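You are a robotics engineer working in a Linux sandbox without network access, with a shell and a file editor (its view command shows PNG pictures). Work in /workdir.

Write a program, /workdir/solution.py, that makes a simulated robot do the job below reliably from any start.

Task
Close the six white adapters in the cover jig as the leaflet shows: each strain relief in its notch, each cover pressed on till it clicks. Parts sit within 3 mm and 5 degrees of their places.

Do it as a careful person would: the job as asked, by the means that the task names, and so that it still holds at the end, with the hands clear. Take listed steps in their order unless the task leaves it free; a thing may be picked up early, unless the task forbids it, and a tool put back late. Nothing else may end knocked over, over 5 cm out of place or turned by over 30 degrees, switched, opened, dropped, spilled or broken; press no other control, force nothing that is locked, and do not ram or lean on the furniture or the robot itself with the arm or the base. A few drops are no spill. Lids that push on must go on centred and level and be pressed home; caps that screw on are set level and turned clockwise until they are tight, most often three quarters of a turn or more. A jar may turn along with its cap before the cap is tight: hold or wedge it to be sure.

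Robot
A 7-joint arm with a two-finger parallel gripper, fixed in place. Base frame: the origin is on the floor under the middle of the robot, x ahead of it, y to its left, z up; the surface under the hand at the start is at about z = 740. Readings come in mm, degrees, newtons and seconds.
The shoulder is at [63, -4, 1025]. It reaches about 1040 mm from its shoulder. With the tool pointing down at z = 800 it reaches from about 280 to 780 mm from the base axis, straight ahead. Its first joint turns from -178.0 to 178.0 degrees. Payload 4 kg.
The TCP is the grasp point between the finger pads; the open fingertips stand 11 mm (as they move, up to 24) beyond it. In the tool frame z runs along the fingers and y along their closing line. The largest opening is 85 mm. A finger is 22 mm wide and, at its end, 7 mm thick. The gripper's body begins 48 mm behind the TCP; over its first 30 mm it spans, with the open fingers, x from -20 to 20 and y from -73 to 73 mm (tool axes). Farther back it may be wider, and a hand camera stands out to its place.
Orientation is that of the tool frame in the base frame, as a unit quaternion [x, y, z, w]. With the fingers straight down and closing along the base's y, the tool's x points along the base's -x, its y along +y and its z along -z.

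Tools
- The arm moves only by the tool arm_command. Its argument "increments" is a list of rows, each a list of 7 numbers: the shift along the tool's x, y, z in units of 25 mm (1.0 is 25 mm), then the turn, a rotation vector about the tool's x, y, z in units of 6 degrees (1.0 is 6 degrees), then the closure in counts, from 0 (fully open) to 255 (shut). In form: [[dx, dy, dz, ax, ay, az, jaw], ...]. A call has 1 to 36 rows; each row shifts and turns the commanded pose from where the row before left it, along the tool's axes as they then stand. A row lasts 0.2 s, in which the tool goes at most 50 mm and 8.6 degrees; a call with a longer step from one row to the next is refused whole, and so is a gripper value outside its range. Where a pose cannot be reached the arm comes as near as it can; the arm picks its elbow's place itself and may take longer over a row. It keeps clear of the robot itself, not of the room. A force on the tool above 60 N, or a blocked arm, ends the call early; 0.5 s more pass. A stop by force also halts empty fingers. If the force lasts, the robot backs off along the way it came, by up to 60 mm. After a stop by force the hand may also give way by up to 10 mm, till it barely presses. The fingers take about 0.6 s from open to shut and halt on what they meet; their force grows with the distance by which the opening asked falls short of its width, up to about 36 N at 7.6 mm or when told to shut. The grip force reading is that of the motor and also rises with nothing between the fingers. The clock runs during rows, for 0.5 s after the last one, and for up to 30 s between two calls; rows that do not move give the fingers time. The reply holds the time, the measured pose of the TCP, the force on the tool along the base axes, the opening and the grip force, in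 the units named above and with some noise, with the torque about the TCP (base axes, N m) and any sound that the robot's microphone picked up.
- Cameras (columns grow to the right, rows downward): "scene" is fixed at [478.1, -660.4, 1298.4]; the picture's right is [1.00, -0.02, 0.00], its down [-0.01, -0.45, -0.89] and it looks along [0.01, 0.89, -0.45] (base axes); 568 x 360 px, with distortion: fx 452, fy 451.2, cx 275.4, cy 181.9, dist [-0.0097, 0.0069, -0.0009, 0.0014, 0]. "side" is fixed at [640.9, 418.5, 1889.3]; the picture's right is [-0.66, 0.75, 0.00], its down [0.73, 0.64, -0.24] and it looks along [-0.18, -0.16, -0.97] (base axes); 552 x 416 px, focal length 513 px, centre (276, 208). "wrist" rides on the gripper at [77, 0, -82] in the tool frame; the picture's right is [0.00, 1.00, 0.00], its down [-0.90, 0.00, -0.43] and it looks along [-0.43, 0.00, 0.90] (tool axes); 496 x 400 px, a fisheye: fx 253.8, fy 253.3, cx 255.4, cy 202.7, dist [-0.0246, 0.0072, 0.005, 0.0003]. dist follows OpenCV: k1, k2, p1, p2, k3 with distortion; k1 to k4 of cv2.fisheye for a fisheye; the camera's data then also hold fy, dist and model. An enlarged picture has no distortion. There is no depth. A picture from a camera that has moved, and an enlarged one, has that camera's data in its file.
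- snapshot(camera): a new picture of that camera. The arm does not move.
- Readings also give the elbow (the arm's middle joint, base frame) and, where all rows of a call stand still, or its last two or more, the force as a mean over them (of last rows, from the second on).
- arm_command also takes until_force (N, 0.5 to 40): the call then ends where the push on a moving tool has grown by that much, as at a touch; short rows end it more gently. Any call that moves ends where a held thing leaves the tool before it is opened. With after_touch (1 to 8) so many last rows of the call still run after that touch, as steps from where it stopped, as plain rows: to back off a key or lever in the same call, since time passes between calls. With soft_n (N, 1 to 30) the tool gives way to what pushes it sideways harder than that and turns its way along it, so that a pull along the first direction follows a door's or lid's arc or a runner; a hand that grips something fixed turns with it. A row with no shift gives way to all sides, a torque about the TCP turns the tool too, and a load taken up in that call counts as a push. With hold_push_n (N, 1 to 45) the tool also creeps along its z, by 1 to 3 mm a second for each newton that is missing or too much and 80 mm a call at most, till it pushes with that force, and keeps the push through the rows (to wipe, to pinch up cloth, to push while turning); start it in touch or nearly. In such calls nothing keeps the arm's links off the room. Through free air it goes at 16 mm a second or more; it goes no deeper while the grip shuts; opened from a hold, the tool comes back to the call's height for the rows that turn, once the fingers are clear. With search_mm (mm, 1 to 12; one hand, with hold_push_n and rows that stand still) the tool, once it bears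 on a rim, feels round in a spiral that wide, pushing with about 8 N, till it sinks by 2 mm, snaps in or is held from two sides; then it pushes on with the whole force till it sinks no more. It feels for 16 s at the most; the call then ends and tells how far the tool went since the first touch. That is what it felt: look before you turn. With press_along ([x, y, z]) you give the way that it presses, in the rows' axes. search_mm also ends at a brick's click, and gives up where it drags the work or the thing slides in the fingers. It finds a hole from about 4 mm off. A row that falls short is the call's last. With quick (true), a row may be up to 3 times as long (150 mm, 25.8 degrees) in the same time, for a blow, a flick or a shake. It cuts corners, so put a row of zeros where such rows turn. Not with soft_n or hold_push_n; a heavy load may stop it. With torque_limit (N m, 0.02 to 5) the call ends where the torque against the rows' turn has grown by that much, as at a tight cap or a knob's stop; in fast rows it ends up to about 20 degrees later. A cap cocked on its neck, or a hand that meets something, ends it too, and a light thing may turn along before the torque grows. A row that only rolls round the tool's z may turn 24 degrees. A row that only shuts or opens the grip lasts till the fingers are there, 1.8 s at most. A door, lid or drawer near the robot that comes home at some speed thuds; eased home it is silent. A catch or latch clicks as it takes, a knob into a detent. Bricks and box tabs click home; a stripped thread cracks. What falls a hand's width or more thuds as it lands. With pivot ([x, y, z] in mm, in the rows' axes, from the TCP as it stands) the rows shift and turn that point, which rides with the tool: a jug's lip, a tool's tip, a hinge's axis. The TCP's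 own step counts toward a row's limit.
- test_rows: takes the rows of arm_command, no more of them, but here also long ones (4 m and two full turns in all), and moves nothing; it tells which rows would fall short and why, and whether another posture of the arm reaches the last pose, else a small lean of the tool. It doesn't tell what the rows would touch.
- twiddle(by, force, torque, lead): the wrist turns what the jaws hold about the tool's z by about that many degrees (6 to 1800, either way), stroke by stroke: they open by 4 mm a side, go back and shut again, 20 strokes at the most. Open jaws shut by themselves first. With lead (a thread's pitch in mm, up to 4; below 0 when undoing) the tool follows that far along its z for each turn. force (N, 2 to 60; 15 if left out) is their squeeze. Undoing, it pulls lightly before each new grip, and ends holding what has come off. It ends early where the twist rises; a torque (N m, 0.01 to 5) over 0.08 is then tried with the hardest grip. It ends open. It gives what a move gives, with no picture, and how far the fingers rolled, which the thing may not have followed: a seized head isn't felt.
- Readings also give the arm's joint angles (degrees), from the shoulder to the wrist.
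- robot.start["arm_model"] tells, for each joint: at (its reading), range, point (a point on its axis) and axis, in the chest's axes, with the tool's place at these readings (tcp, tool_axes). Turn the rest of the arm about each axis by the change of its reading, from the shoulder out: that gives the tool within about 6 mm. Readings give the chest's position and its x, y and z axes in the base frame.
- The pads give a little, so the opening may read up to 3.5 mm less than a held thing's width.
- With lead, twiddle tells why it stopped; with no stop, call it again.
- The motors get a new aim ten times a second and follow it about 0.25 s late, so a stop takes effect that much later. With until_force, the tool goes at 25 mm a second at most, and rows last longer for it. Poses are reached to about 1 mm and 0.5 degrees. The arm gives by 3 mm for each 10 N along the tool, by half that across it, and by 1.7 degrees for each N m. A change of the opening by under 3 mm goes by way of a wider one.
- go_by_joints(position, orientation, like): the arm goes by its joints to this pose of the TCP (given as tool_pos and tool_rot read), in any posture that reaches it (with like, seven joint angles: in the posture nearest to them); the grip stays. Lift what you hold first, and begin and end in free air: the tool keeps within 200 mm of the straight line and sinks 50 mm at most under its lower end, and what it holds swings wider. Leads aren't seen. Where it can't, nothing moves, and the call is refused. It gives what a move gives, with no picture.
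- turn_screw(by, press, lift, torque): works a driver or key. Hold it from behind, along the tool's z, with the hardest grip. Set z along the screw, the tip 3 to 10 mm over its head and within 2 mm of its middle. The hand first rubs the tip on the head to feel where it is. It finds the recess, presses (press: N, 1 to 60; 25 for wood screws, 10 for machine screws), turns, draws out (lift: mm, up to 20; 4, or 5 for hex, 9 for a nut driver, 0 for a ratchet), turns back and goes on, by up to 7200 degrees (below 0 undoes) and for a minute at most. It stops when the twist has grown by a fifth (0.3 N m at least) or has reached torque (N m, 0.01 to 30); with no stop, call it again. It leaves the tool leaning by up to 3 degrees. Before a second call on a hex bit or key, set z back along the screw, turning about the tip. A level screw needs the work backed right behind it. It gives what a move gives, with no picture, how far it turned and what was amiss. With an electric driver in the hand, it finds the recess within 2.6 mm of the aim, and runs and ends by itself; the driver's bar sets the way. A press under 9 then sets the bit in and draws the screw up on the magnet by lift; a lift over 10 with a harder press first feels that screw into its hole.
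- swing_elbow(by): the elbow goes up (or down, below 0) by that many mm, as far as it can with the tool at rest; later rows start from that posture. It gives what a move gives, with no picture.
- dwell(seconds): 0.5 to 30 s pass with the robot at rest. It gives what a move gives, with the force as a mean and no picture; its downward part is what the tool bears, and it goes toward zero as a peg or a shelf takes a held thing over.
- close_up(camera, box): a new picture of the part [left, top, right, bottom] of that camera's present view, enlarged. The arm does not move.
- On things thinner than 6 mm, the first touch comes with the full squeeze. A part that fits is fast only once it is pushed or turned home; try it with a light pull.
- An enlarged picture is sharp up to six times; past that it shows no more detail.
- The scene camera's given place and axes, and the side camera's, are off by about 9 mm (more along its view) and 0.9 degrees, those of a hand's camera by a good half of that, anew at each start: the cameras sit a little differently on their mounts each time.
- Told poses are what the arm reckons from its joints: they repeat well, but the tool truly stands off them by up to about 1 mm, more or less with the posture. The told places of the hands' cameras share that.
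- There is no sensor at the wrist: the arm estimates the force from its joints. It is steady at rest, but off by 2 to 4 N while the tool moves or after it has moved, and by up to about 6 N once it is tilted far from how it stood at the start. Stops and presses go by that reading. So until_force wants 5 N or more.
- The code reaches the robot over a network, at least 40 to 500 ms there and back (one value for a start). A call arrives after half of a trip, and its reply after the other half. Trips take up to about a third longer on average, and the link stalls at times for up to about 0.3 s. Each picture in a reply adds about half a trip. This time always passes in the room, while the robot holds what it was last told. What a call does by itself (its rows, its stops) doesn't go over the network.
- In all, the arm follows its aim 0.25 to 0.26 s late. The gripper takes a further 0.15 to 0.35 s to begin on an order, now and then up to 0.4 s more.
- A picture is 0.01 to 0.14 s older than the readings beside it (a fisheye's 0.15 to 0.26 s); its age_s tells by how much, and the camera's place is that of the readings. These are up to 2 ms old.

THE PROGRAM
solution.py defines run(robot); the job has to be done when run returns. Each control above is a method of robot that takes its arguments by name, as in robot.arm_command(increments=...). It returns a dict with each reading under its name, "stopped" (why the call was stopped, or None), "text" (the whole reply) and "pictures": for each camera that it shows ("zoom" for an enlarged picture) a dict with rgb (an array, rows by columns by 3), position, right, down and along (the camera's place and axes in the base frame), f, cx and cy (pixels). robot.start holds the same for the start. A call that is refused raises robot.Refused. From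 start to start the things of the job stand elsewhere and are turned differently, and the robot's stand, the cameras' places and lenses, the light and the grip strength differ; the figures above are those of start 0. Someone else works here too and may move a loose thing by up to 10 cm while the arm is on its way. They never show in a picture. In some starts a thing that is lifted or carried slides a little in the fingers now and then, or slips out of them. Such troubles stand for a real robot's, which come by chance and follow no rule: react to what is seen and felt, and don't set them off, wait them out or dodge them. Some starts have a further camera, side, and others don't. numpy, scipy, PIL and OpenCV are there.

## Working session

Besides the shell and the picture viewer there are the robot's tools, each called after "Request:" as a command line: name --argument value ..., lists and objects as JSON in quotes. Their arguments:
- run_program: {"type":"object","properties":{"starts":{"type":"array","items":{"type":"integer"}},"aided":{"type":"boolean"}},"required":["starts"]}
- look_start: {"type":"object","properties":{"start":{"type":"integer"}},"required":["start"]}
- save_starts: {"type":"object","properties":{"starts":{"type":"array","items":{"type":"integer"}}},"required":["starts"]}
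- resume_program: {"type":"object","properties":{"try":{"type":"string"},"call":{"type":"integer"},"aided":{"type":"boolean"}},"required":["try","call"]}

Start 0 reads:
time: 0.0
tool_pos: [361.5, 286.7, 1084.1]
tool_rot: [0.0, 1.0, 0.0, 0.0]
contact_force: [0.0, 0.0, 0.0]
moment: [0.0, 0.0, 0.0]
grip_width: 85.2
grasp_force: 0.2
joint angles: [37.7, 14.6, -7.6, 82.6, 1.9, 82.9, 134.7]
elbow: [147.1, 60.0, 1432.0]
chest position: [0.0, 0.1, 1024.9]
chest axes: [[1.0, 0.0, 0.0], [0.0, 1.0, 0.0], [0.0, 0.0, 1.0]]
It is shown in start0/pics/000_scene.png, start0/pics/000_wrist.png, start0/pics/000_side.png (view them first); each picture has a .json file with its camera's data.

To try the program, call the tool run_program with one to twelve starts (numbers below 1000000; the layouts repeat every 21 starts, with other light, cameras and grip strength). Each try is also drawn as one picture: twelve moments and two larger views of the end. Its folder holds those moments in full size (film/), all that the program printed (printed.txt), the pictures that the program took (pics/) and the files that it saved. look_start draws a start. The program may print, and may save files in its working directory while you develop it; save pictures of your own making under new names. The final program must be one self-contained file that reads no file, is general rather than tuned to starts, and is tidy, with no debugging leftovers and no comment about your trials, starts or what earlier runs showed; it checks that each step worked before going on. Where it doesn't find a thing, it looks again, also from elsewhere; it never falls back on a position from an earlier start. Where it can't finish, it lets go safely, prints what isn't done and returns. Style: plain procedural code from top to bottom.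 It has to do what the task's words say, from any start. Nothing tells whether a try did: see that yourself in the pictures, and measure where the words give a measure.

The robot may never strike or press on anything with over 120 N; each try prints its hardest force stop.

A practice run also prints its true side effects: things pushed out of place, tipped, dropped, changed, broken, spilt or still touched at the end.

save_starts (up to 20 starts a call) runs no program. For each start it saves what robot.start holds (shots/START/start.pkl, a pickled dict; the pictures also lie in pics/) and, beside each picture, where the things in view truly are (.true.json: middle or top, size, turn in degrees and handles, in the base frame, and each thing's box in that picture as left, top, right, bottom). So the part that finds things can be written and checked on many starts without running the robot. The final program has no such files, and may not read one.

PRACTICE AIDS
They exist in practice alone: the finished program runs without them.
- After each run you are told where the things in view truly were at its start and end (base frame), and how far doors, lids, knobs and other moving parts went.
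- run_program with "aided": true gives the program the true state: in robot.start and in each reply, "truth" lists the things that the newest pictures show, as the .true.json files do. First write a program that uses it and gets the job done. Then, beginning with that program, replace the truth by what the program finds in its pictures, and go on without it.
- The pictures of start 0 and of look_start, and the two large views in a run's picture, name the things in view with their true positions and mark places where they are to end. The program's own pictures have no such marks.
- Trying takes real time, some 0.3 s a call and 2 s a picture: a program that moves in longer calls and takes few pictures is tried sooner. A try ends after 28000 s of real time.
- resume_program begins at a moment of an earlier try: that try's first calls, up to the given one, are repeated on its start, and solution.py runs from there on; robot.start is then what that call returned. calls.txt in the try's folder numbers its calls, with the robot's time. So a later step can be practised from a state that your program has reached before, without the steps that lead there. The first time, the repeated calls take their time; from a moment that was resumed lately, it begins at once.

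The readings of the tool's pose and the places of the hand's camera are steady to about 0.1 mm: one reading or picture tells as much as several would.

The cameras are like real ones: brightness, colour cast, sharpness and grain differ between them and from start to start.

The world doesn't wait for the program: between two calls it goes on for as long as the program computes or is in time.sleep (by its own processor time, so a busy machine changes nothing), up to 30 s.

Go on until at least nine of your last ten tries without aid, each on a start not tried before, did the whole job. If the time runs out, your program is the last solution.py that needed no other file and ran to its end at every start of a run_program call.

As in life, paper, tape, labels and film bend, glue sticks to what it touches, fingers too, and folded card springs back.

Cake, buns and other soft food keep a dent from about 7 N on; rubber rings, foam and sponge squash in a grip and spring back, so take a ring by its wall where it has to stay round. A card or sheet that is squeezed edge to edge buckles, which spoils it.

```bash
cd /workdir; ls -laR . | head -50; for f in start0/pics/*.json; do echo $f; cat $f; echo; done; nproc; free -g; python3 -c "import cv2, scipy, numpy; print(cv2.__version__, scipy.__version__, numpy.__version__)"
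```

```text
.:
total 16
drwxr-xr-x  4 agent agent 4096 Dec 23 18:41 .
drwxr-xr-x 22 root  root  4096 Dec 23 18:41 ..
drwxr-xr-x  2 agent agent 4096 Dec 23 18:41 pics
drwxr-xr-x  3 agent agent 4096 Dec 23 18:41 start0

./pics:
total 8
drwxr-xr-x 2 agent agent 4096 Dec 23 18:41 .
drwxr-xr-x 4 agent agent 4096 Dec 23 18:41 ..

./start0:
total 12
drwxr-xr-x 3 agent agent 4096 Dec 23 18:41 .
drwxr-xr-x 4 agent agent 4096 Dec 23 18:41 ..
drwxr-xr-x 2 agent agent 4096 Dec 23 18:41 pics

./start0/pics:
total 1092
drwxr-xr-x 2 agent agent   4096 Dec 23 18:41 .
drwxr-xr-x 3 agent agent   4096 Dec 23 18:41 ..
-rw-r--r-- 1 agent agent    274 Jan  1  1970 000_scene.json
-rw-r--r-- 1 agent agent 364038 Jan  1  1970 000_scene.png
-rw-r--r-- 1 agent agent    192 Jan  1  1970 000_side.json
-rw-r--r-- 1 agent agent 394944 Jan  1  1970 000_side.png
-rw-r--r-- 1 agent agent    270 Jan  1  1970 000_wrist.json
-rw-r--r-- 1 agent agent 335461 Jan  1  1970 000_wrist.png
start0/pics/000_scene.json
{"position": [478.1, -660.4, 1298.4], "right": [0.9999, -0.0154, 0.0], "down": [-0.0069, -0.449, -0.8935], "along": [0.0138, 0.8934, -0.449], "f": 452.0, "cx": 275.4, "cy": 181.9, "fy": 451.2, "dist": [-0.0097, 0.0069, -0.0009, 0.0014, 0], "model": "radial", "age_s": 0.137}
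start0/pics/000_side.json
{"position": [640.9, 418.5, 1889.3], "right": [-0.6615, 0.75, 0.0], "down": [0.7274, 0.6416, -0.2433], "along": [-0.1824, -0.1609, -0.97], "f": 513.2, "cx": 276.0, "cy": 208.0, "age_s": 0.139}
start0/pics/000_wrist.json
{"position": [284.9, 286.3, 1166.6], "right": [-0.0013, 1.0, -0.0008], "down": [0.9027, 0.0015, 0.4301], "along": [0.4301, -0.0001, -0.9027], "f": 253.8, "cx": 255.4, "cy": 202.7, "fy": 253.3, "dist": [-0.0246, 0.0072, 0.005, 0.0003], "model": "fisheye", "age_s": 0.189}
2
               total        used        free      shared  buff/cache   available
Mem:               3           0           3           0           0           3
Swap:              0           0           0
4.12.0 1.16.1 2.3.5
```

View /workdir/start0/pics/000_scene.png

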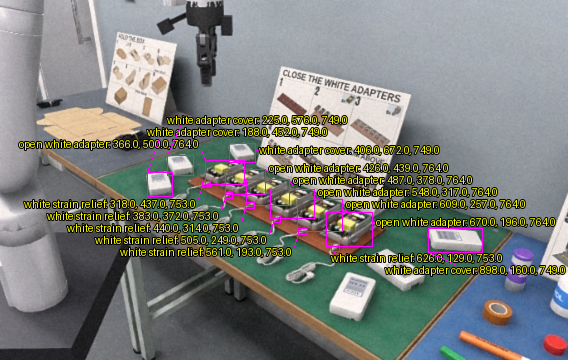

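View /workdir/start0/pics/000_wrist.png

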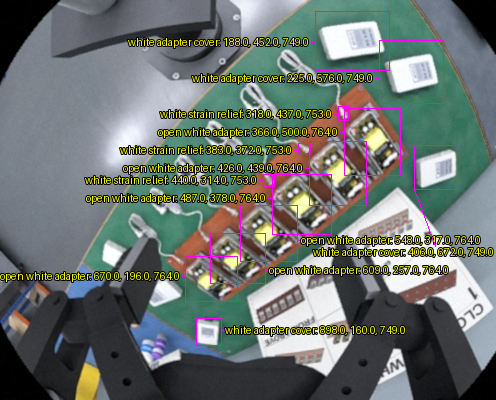

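View /workdir/start0/pics/000_side.png

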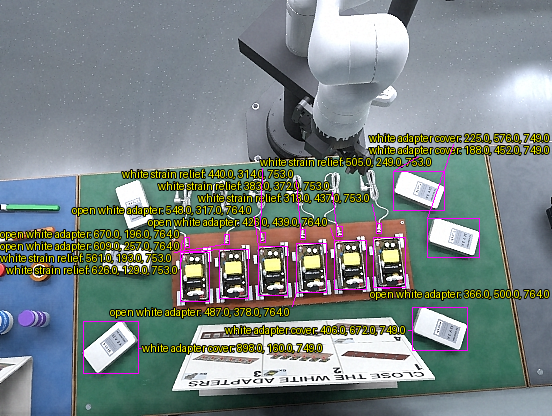

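Request:
save_starts --starts '[0,1,2,3,4,5,6,7,8,9,10,11,12,13,14,15,16,17,18,19]'

```text
shots/0: start.pkl, pics/000_scene.true.json, pics/000_wrist.true.json, pics/000_side.true.json
shots/1: start.pkl, pics/000_scene.true.json, pics/000_wrist.true.json, pics/000_side.true.json
shots/2: start.pkl, pics/000_scene.true.json, pics/000_wrist.true.json, pics/000_side.true.json
shots/3: start.pkl, pics/000_scene.true.json, pics/000_wrist.true.json, pics/000_side.true.json
shots/4: start.pkl, pics/000_scene.true.json, pics/000_wrist.true.json, pics/000_side.true.json
shots/5: start.pkl, pics/000_scene.true.json, pics/000_wrist.true.json, pics/000_side.true.json
shots/6: start.pkl, pics/000_scene.true.json, pics/000_wrist.true.json, pics/000_side.true.json
shots/7: start.pkl, pics/000_scene.true.json, pics/000_wrist.true.json, pics/000_side.true.json
shots/8: start.pkl, pics/000_scene.true.json, pics/000_wrist.true.json, pics/000_side.true.json
shots/9: start.pkl, pics/000_scene.true.json, pics/000_wrist.true.json, pics/000_side.true.json
shots/10: start.pkl, pics/000_scene.true.json, pics/000_wrist.true.json, pics/000_side.true.json
shots/11: start.pkl, pics/000_scene.true.json, pics/000_wrist.true.json, pics/000_side.true.json
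shots/12: start.pkl, pics/000_scene.true.json, pics/000_wrist.true.json, pics/000_side.true.json
shots/13: start.pkl, pics/000_scene.true.json, pics/000_wrist.true.json, pics/000_side.true.json
shots/14: start.pkl, pics/000_scene.true.json, pics/000_wrist.true.json, pics/000_side.true.json
shots/15: start.pkl, pics/000_scene.true.json, pics/000_wrist.true.json, pics/000_side.true.json
shots/16: start.pkl, pics/000_scene.true.json, pics/000_wrist.true.json, pics/000_side.true.json
shots/17: start.pkl, pics/000_scene.true.json, pics/000_wrist.true.json, pics/000_side.true.json
shots/18: start.pkl, pics/000_scene.true.json, pics/000_wrist.true.json, pics/000_side.true.json
shots/19: start.pkl, pics/000_scene.true.json, pics/000_wrist.true.json, pics/000_side.true.json
```

```bash
cd /workdir; ls -R shots | head -40; for f in shots/0/pics/*.true.json; do echo $f; cat $f; echo; done
```

```text
shots:
0
1
10
11
12
13
14
15
16
17
18
19
2
3
4
5
6
7
8
9

shots/0:
pics
start.pkl

shots/0/pics:
000_scene.json
000_scene.png
000_scene.true.json
000_side.json
000_side.png
000_side.true.json
000_wrist.json
000_wrist.png
000_wrist.true.json

shots/1:
pics
start.pkl
shots/0/pics/000_scene.true.json
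{"time_s": 0.0, "things": [{"name": "open white adapter", "centre": [366.0, 500.0, 764.0], "size": [58.0, 104.0, 32.0], "yaw": -45.0, "tilt": 0, "foot_top_z": [748.0, 780.0], "box": [205, 160, 244, 184]}, {"name": "open white adapter", "centre": [426.0, 439.0, 764.0], "size": [58.0, 104.0, 32.0], "yaw": -45.0, "tilt": 0, "foot_top_z": [748.0, 780.0], "box": [225, 169, 265, 194]}, {"name": "open white adapter", "centre": [487.0, 378.0, 764.0], "size": [58.0, 104.0, 32.0], "yaw": -45.0, "tilt": 0, "foot_top_z": [748.0, 780.0], "box": [246, 179, 289, 205]}, {"name": "open white adapter", "centre": [548.0, 317.0, 764.0], "size": [58.0, 104.0, 32.0], "yaw": -45.0, "tilt": 0, "foot_top_z": [748.0, 780.0], "box": [270, 189, 314, 218]}, {"name": "open white adapter", "centre": [609.0, 257.0, 764.0], "size": [58.0, 104.0, 32.0], "yaw": -45.0, "tilt": 0, "foot_top_z": [748.0, 780.0], "box": [297, 199, 342, 231]}, {"name": "open white adapter", "centre": [670.0, 196.0, 764.0], "size": [58.0, 104.0, 32.0], "yaw": -45.0, "tilt": 0, "foot_top_z": [748.0, 780.0], "box": [326, 212, 372, 246]}, {"name": "white strain relief", "centre": [318.0, 437.0, 753.0], "size": [10.0, 21.0, 10.0], "yaw": -57.0, "tilt": 0, "foot_top_z": [748.0, 758.0], "box": [202, 181, 210, 186]}, {"name": "white strain relief", "centre": [383.0, 372.0, 753.0], "size": [10.0, 21.0, 10.0], "yaw": -35.0, "tilt": 0, "foot_top_z": [748.0, 758.0], "box": [225, 192, 232, 198]}, {"name": "white strain relief", "centre": [440.0, 314.0, 753.0], "size": [10.0, 21.0, 10.0], "yaw": -53.0, "tilt": 0, "foot_top_z": [748.0, 758.0], "box": [245, 202, 254, 208]}, {"name": "white strain relief", "centre": [505.0, 249.0, 753.0], "size": [10.0, 21.0, 10.0], "yaw": -31.0, "tilt": 0, "foot_top_z": [748.0, 758.0], "box": [273, 215, 280, 222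]}, {"name": "white strain relief", "centre": [561.0, 193.0, 753.0], "size": [10.0, 21.0, 10.0], "yaw": -55.0, "tilt": 0, "foot_top_z": [748.0, 758.0], "box": [298, 228, 307, 234]}, {"name": "white strain relief", "centre": [626.0, 129.0, 753.0], "size": [10.0, 21.0, 10.0], "yaw": -36.0, "tilt": 0, "foot_top_z": [748.0, 758.0], "box": [331, 243, 339, 251]}, {"name": "white adapter cover", "centre": [188.0, 452.0, 749.0], "size": [58.0, 104.0, 19.0], "yaw": 18.0, "tilt": 0, "foot_top_z": [740.0, 759.0], "box": [147, 172, 172, 196]}, {"name": "white adapter cover", "centre": [225.0, 576.0, 749.0], "size": [58.0, 104.0, 19.0], "yaw": 22.0, "tilt": 0, "foot_top_z": [740.0, 759.0], "box": [167, 155, 193, 175]}, {"name": "white adapter cover", "centre": [406.0, 672.0, 749.0], "size": [58.0, 104.0, 19.0], "yaw": 19.0, "tilt": 0, "foot_top_z": [740.0, 759.0], "box": [229, 143, 255, 162]}, {"name": "white adapter cover", "centre": [898.0, 160.0, 749.0], "size": [58.0, 104.0, 19.0], "yaw": 82.0, "tilt": 0, "foot_top_z": [740.0, 759.0], "box": [428, 228, 482, 252]}]}
shots/0/pics/000_side.true.json
{"time_s": 0.0, "things": [{"name": "open white adapter", "centre": [366.0, 500.0, 764.0], "size": [58.0, 104.0, 32.0], "yaw": -45.0, "tilt": 0, "foot_top_z": [748.0, 780.0], "box": [373, 237, 405, 287]}, {"name": "open white adapter", "centre": [426.0, 439.0, 764.0], "size": [58.0, 104.0, 32.0], "yaw": -45.0, "tilt": 0, "foot_top_z": [748.0, 780.0], "box": [334, 240, 366, 289]}, {"name": "open white adapter", "centre": [487.0, 378.0, 764.0], "size": [58.0, 104.0, 32.0], "yaw": -45.0, "tilt": 0, "foot_top_z": [748.0, 780.0], "box": [296, 243, 326, 292]}, {"name": "open white adapter", "centre": [548.0, 317.0, 764.0], "size": [58.0, 104.0, 32.0], "yaw": -45.0, "tilt": 0, "foot_top_z": [748.0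, 780.0], "box": [258, 246, 287, 295]}, {"name": "open white adapter", "centre": [609.0, 257.0, 764.0], "size": [58.0, 104.0, 32.0], "yaw": -45.0, "tilt": 0, "foot_top_z": [748.0, 780.0], "box": [219, 249, 248, 298]}, {"name": "open white adapter", "centre": [670.0, 196.0, 764.0], "size": [58.0, 104.0, 32.0], "yaw": -45.0, "tilt": 0, "foot_top_z": [748.0, 780.0], "box": [180, 252, 209, 301]}, {"name": "white strain relief", "centre": [318.0, 437.0, 753.0], "size": [10.0, 21.0, 10.0], "yaw": -57.0, "tilt": 0, "foot_top_z": [748.0, 758.0], "box": [376, 223, 381, 233]}, {"name": "white strain relief", "centre": [383.0, 372.0, 753.0], "size": [10.0, 21.0, 10.0], "yaw": -35.0, "tilt": 0, "foot_top_z": [748.0, 758.0], "box": [336, 226, 342, 236]}, {"name": "white strain relief", "centre": [440.0, 314.0, 753.0], "size": [10.0, 21.0, 10.0], "yaw": -53.0, "tilt": 0, "foot_top_z": [748.0, 758.0], "box": [300, 229, 305, 239]}, {"name": "white strain relief", "centre": [505.0, 249.0, 753.0], "size": [10.0, 21.0, 10.0], "yaw": -31.0, "tilt": 0, "foot_top_z": [748.0, 758.0], "box": [260, 232, 265, 242]}, {"name": "white strain relief", "centre": [561.0, 193.0, 753.0], "size": [10.0, 21.0, 10.0], "yaw": -55.0, "tilt": 0, "foot_top_z": [748.0, 758.0], "box": [224, 234, 229, 244]}, {"name": "white strain relief", "centre": [626.0, 129.0, 753.0], "size": [10.0, 21.0, 10.0], "yaw": -36.0, "tilt": 0, "foot_top_z": [748.0, 758.0], "box": [184, 237, 189, 247]}, {"name": "white adapter cover", "centre": [188.0, 452.0, 749.0], "size": [58.0, 104.0, 19.0], "yaw": 18.0, "tilt": 0, "foot_top_z": [740.0, 759.0], "box": [393, 171, 444, 210]}, {"name": "white adapter cover", "centre": [225.0, 576.0, 749.0], "size": [58.0, 104.0, 19.0], "yaw": 22.0, "tilt": 0, "foot_top_z": [740.0, 759.0], "box": [427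, 218, 479, 257]}, {"name": "white adapter cover", "centre": [406.0, 672.0, 749.0], "size": [58.0, 104.0, 19.0], "yaw": 19.0, "tilt": 0, "foot_top_z": [740.0, 759.0], "box": [412, 307, 467, 350]}, {"name": "white adapter cover", "centre": [898.0, 160.0, 749.0], "size": [58.0, 104.0, 19.0], "yaw": 82.0, "tilt": 0, "foot_top_z": [740.0, 759.0], "box": [83, 321, 138, 373]}]}
shots/0/pics/000_wrist.true.json
{"time_s": 0.0, "things": [{"name": "open white adapter", "centre": [366.0, 500.0, 764.0], "size": [58.0, 104.0, 32.0], "yaw": -45.0, "tilt": 0, "foot_top_z": [748.0, 780.0], "box": [344, 108, 400, 175]}, {"name": "open white adapter", "centre": [426.0, 439.0, 764.0], "size": [58.0, 104.0, 32.0], "yaw": -45.0, "tilt": 0, "foot_top_z": [748.0, 780.0], "box": [309, 141, 366, 205]}, {"name": "open white adapter", "centre": [487.0, 378.0, 764.0], "size": [58.0, 104.0, 32.0], "yaw": -45.0, "tilt": 0, "foot_top_z": [748.0, 780.0], "box": [272, 174, 331, 234]}, {"name": "open white adapter", "centre": [548.0, 317.0, 764.0], "size": [58.0, 104.0, 32.0], "yaw": -45.0, "tilt": 0, "foot_top_z": [748.0, 780.0], "box": [240, 205, 297, 261]}, {"name": "open white adapter", "centre": [609.0, 257.0, 764.0], "size": [58.0, 104.0, 32.0], "yaw": -45.0, "tilt": 0, "foot_top_z": [748.0, 780.0], "box": [210, 233, 265, 283]}, {"name": "open white adapter", "centre": [670.0, 196.0, 764.0], "size": [58.0, 104.0, 32.0], "yaw": -45.0, "tilt": 0, "foot_top_z": [748.0, 780.0], "box": [185, 256, 237, 301]}, {"name": "white strain relief", "centre": [318.0, 437.0, 753.0], "size": [10.0, 21.0, 10.0], "yaw": -57.0, "tilt": 0, "foot_top_z": [748.0, 758.0], "box": [338, 106, 348, 120]}, {"name": "white strain relief", "centre": [383.0, 372.0, 753.0], "size": [10.0, 21.0, 10.0], "yaw": -35.0, "tilt": 0, "foot_top_z":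 [748.0, 758.0], "box": [298, 143, 310, 153]}, {"name": "white strain relief", "centre": [440.0, 314.0, 753.0], "size": [10.0, 21.0, 10.0], "yaw": -53.0, "tilt": 0, "foot_top_z": [748.0, 758.0], "box": [263, 174, 274, 186]}, {"name": "white strain relief", "centre": [505.0, 249.0, 753.0], "size": [10.0, 21.0, 10.0], "yaw": -31.0, "tilt": 0, "foot_top_z": [748.0, 758.0]}, {"name": "white strain relief", "centre": [561.0, 193.0, 753.0], "size": [10.0, 21.0, 10.0], "yaw": -55.0, "tilt": 0, "foot_top_z": [748.0, 758.0]}, {"name": "white strain relief", "centre": [626.0, 129.0, 753.0], "size": [10.0, 21.0, 10.0], "yaw": -36.0, "tilt": 0, "foot_top_z": [748.0, 758.0]}, {"name": "white adapter cover", "centre": [188.0, 452.0, 749.0], "size": [58.0, 104.0, 19.0], "yaw": 18.0, "tilt": 0, "foot_top_z": [740.0, 759.0], "box": [315, 11, 389, 70]}, {"name": "white adapter cover", "centre": [225.0, 576.0, 749.0], "size": [58.0, 104.0, 19.0], "yaw": 22.0, "tilt": 0, "foot_top_z": [740.0, 759.0], "box": [379, 40, 443, 103]}, {"name": "white adapter cover", "centre": [406.0, 672.0, 749.0], "size": [58.0, 104.0, 19.0], "yaw": 19.0, "tilt": 0, "foot_top_z": [740.0, 759.0], "box": [414, 145, 457, 189]}, {"name": "white adapter cover", "centre": [898.0, 160.0, 749.0], "size": [58.0, 104.0, 19.0], "yaw": 82.0, "tilt": 0, "foot_top_z": [740.0, 759.0], "box": [196, 318, 221, 345]}]}
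```

```bash
cd /workdir; cat > /tmp/m.py <<'E'
import pickle, numpy as np, cv2, json
s=pickle.load(open('shots/0/start.pkl','rb'))
for k,v in s.items():
    if k=='pictures':
        for c,p in v.items(): print(c,{a:(b.shape if a=='rgb' else b) for a,b in p.items()})
    else: print(k,v)
import os
os.makedirs('my',exist_ok=True)
for cam,n in (('scene',3),('wrist',4),('side',3)):
    ims=[]
    for i in range(20):
        s=pickle.load(open(f'shots/{i}/start.pkl','rb'))
        if cam in s['pictures']:
            im=s['pictures'][cam]['rgb'][:,:,::-1].copy()
            cv2.putText(im,str(i),(5,25),0,0.9,(0,255,255),2)
            ims.append(im)
    print(cam,[im.shape for im in ims])
    H=max(i.shape[0] for i in ims);W=max(i.shape[1] for i in ims)
    ims=[cv2.copyMakeBorder(i,0,H-i.shape[0],0,W-i.shape[1],0) for i in ims]
    for part in range(2):
        sub=ims[part*12:(part+1)*12]
        while len(sub)%n: sub.append(np.zeros_like(ims[0]))
        cv2.imwrite(f'my/m_{cam}{part}.png',np.vstack([np.hstack(sub[j:j+n]) for j in range(0,len(sub),n)]))
E
python3 /tmp/m.py
```

```text
stopped None
text time: 0.0
tool_pos: [361.5, 286.7, 1084.1]
tool_rot: [0.0, 1.0, 0.0, 0.0]
contact_force: [0.0, 0.0, 0.0]
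moment: [0.0, 0.0, 0.0]
grip_width: 85.2
grasp_force: 0.2
joint angles: [37.7, 14.6, -7.6, 82.6, 1.9, 82.9, 134.7]
elbow: [147.1, 60.0, 1432.0]
chest position: [0.0, 0.1, 1024.9]
chest axes: [[1.0, 0.0, 0.0], [0.0, 1.0, 0.0], [0.0, 0.0, 1.0]]
time 0.0
tool_pos [361.5, 286.7, 1084.1]
tool_rot [0.0, 1.0, 0.0, 0.0]
contact_force [0.0, 0.0, 0.0]
moment [0.0, 0.0, 0.0]
grip_width 85.2
grasp_force 0.2
joint angles [37.7, 14.6, -7.6, 82.6, 1.9, 82.9, 134.7]
elbow [147.1, 60.0, 1432.0]
chest position [0.0, 0.1, 1024.9]
chest axes [[1.0, 0.0, 0.0], [0.0, 1.0, 0.0], [0.0, 0.0, 1.0]]
scene {'position': array([ 478.1, -660.4, 1298.4]), 'right': array([ 0.9999, -0.0154,  0.    ]), 'down': array([-0.0069, -0.449 , -0.8935]), 'along': array([ 0.0138,  0.8934, -0.449 ]), 'f': 452.0, 'cx': 275.4, 'cy': 181.9, 'fy': 451.2, 'dist': array([-0.0097,  0.0069, -0.0009,  0.0014,  0.    ]), 'model': 'radial', 'age_s': 0.137, 'rgb': (360, 568, 3)}
wrist {'position': array([ 284.9,  286.3, 1166.6]), 'right': array([-1.3e-03,  1.0e+00, -8.0e-04]), 'down': array([0.9027, 0.0015, 0.4301]), 'along': array([ 4.301e-01, -1.000e-04, -9.027e-01]), 'f': 253.8, 'cx': 255.4, 'cy': 202.7, 'fy': 253.3, 'dist': array([-0.0246,  0.0072,  0.005 ,  0.0003]), 'model': 'fisheye', 'age_s': 0.189, 'rgb': (400, 496, 3)}
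side {'position': array([ 640.9,  418.5, 1889.3]), 'right': array([-0.6615,  0.75  ,  0.    ]), 'down': array([ 0.7274,  0.6416, -0.2433]), 'along': array([-0.1824, -0.1609, -0.97  ]), 'f': 513.2, 'cx': 276.0, 'cy': 208.0, 'age_s': 0.139, 'rgb': (416, 552, 3)}
arm_model {'at': [37.68, 14.62, -7.64, 82.59, 1.94, 82.91, 134.68], 'range': [[-175.0, 175.0], [-126.0, 126.0], [-175.0, 175.0], [2.0, 145.0], [-175.0, 175.0], [-117.0, 117.0], [-175.0, 175.0]], 'point': [[60.0, 0.0, -128.4], [63.3, -4.3, 0.0], [109.2, 23.1, 203.6], [146.7, 60.1, 407.4], [287.7, 211.7, 381.9], [361.5, 286.5, 368.8], [361.3, 286.7, 201.4]], 'axis': [[0.0, 0.0, 1.0], [-0.6112, 0.7915, 0.0], [-0.1997, -0.1542, -0.9676], [-0.7076, 0.7058, 0.0336], [-0.6979, -0.7056, 0.1232], [-0.711, 0.7032, 0.0], [-0.0001, -0.0002, 1.0]], 'slides': [False, False, False, False, False, False, False], 'tcp': [361.4, 286.7, 59.3], 'tool_axes': [[-1.0, 0.0001, -0.0001], [0.0001, 1.0, 0.0002], [0.0001, 0.0002, -1.0]]}
scene [(360, 568, 3), (360, 568, 3), (360, 568, 3), (360, 568, 3), (360, 568, 3), (360, 568, 3), (360, 568, 3), (360, 568, 3), (360, 568, 3), (360, 568, 3), (360, 568, 3), (360, 568, 3), (360, 568, 3), (360, 568, 3), (360, 568, 3), (360, 568, 3), (360, 568, 3), (360, 568, 3), (360, 568, 3), (360, 568, 3)]
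wrist [(400, 496, 3), (400, 496, 3), (400, 496, 3), (400, 496, 3), (400, 496, 3), (400, 496, 3), (400, 496, 3), (400, 496, 3), (400, 496, 3), (400, 496, 3), (400, 496, 3), (400, 496, 3), (400, 496, 3), (400, 496, 3), (400, 496, 3), (400, 496, 3), (400, 496, 3), (400, 496, 3), (400, 496, 3), (400, 496, 3)]
side [(416, 552, 3), (416, 552, 3), (416, 552, 3), (416, 552, 3), (416, 552, 3), (416, 552, 3), (416, 552, 3), (416, 552, 3), (416, 552, 3), (416, 552, 3), (416, 552, 3), (416, 552, 3), (416, 552, 3), (416, 552, 3), (416, 552, 3), (416, 552, 3), (416, 552, 3), (416, 552, 3), (416, 552, 3), (416, 552, 3)]
```

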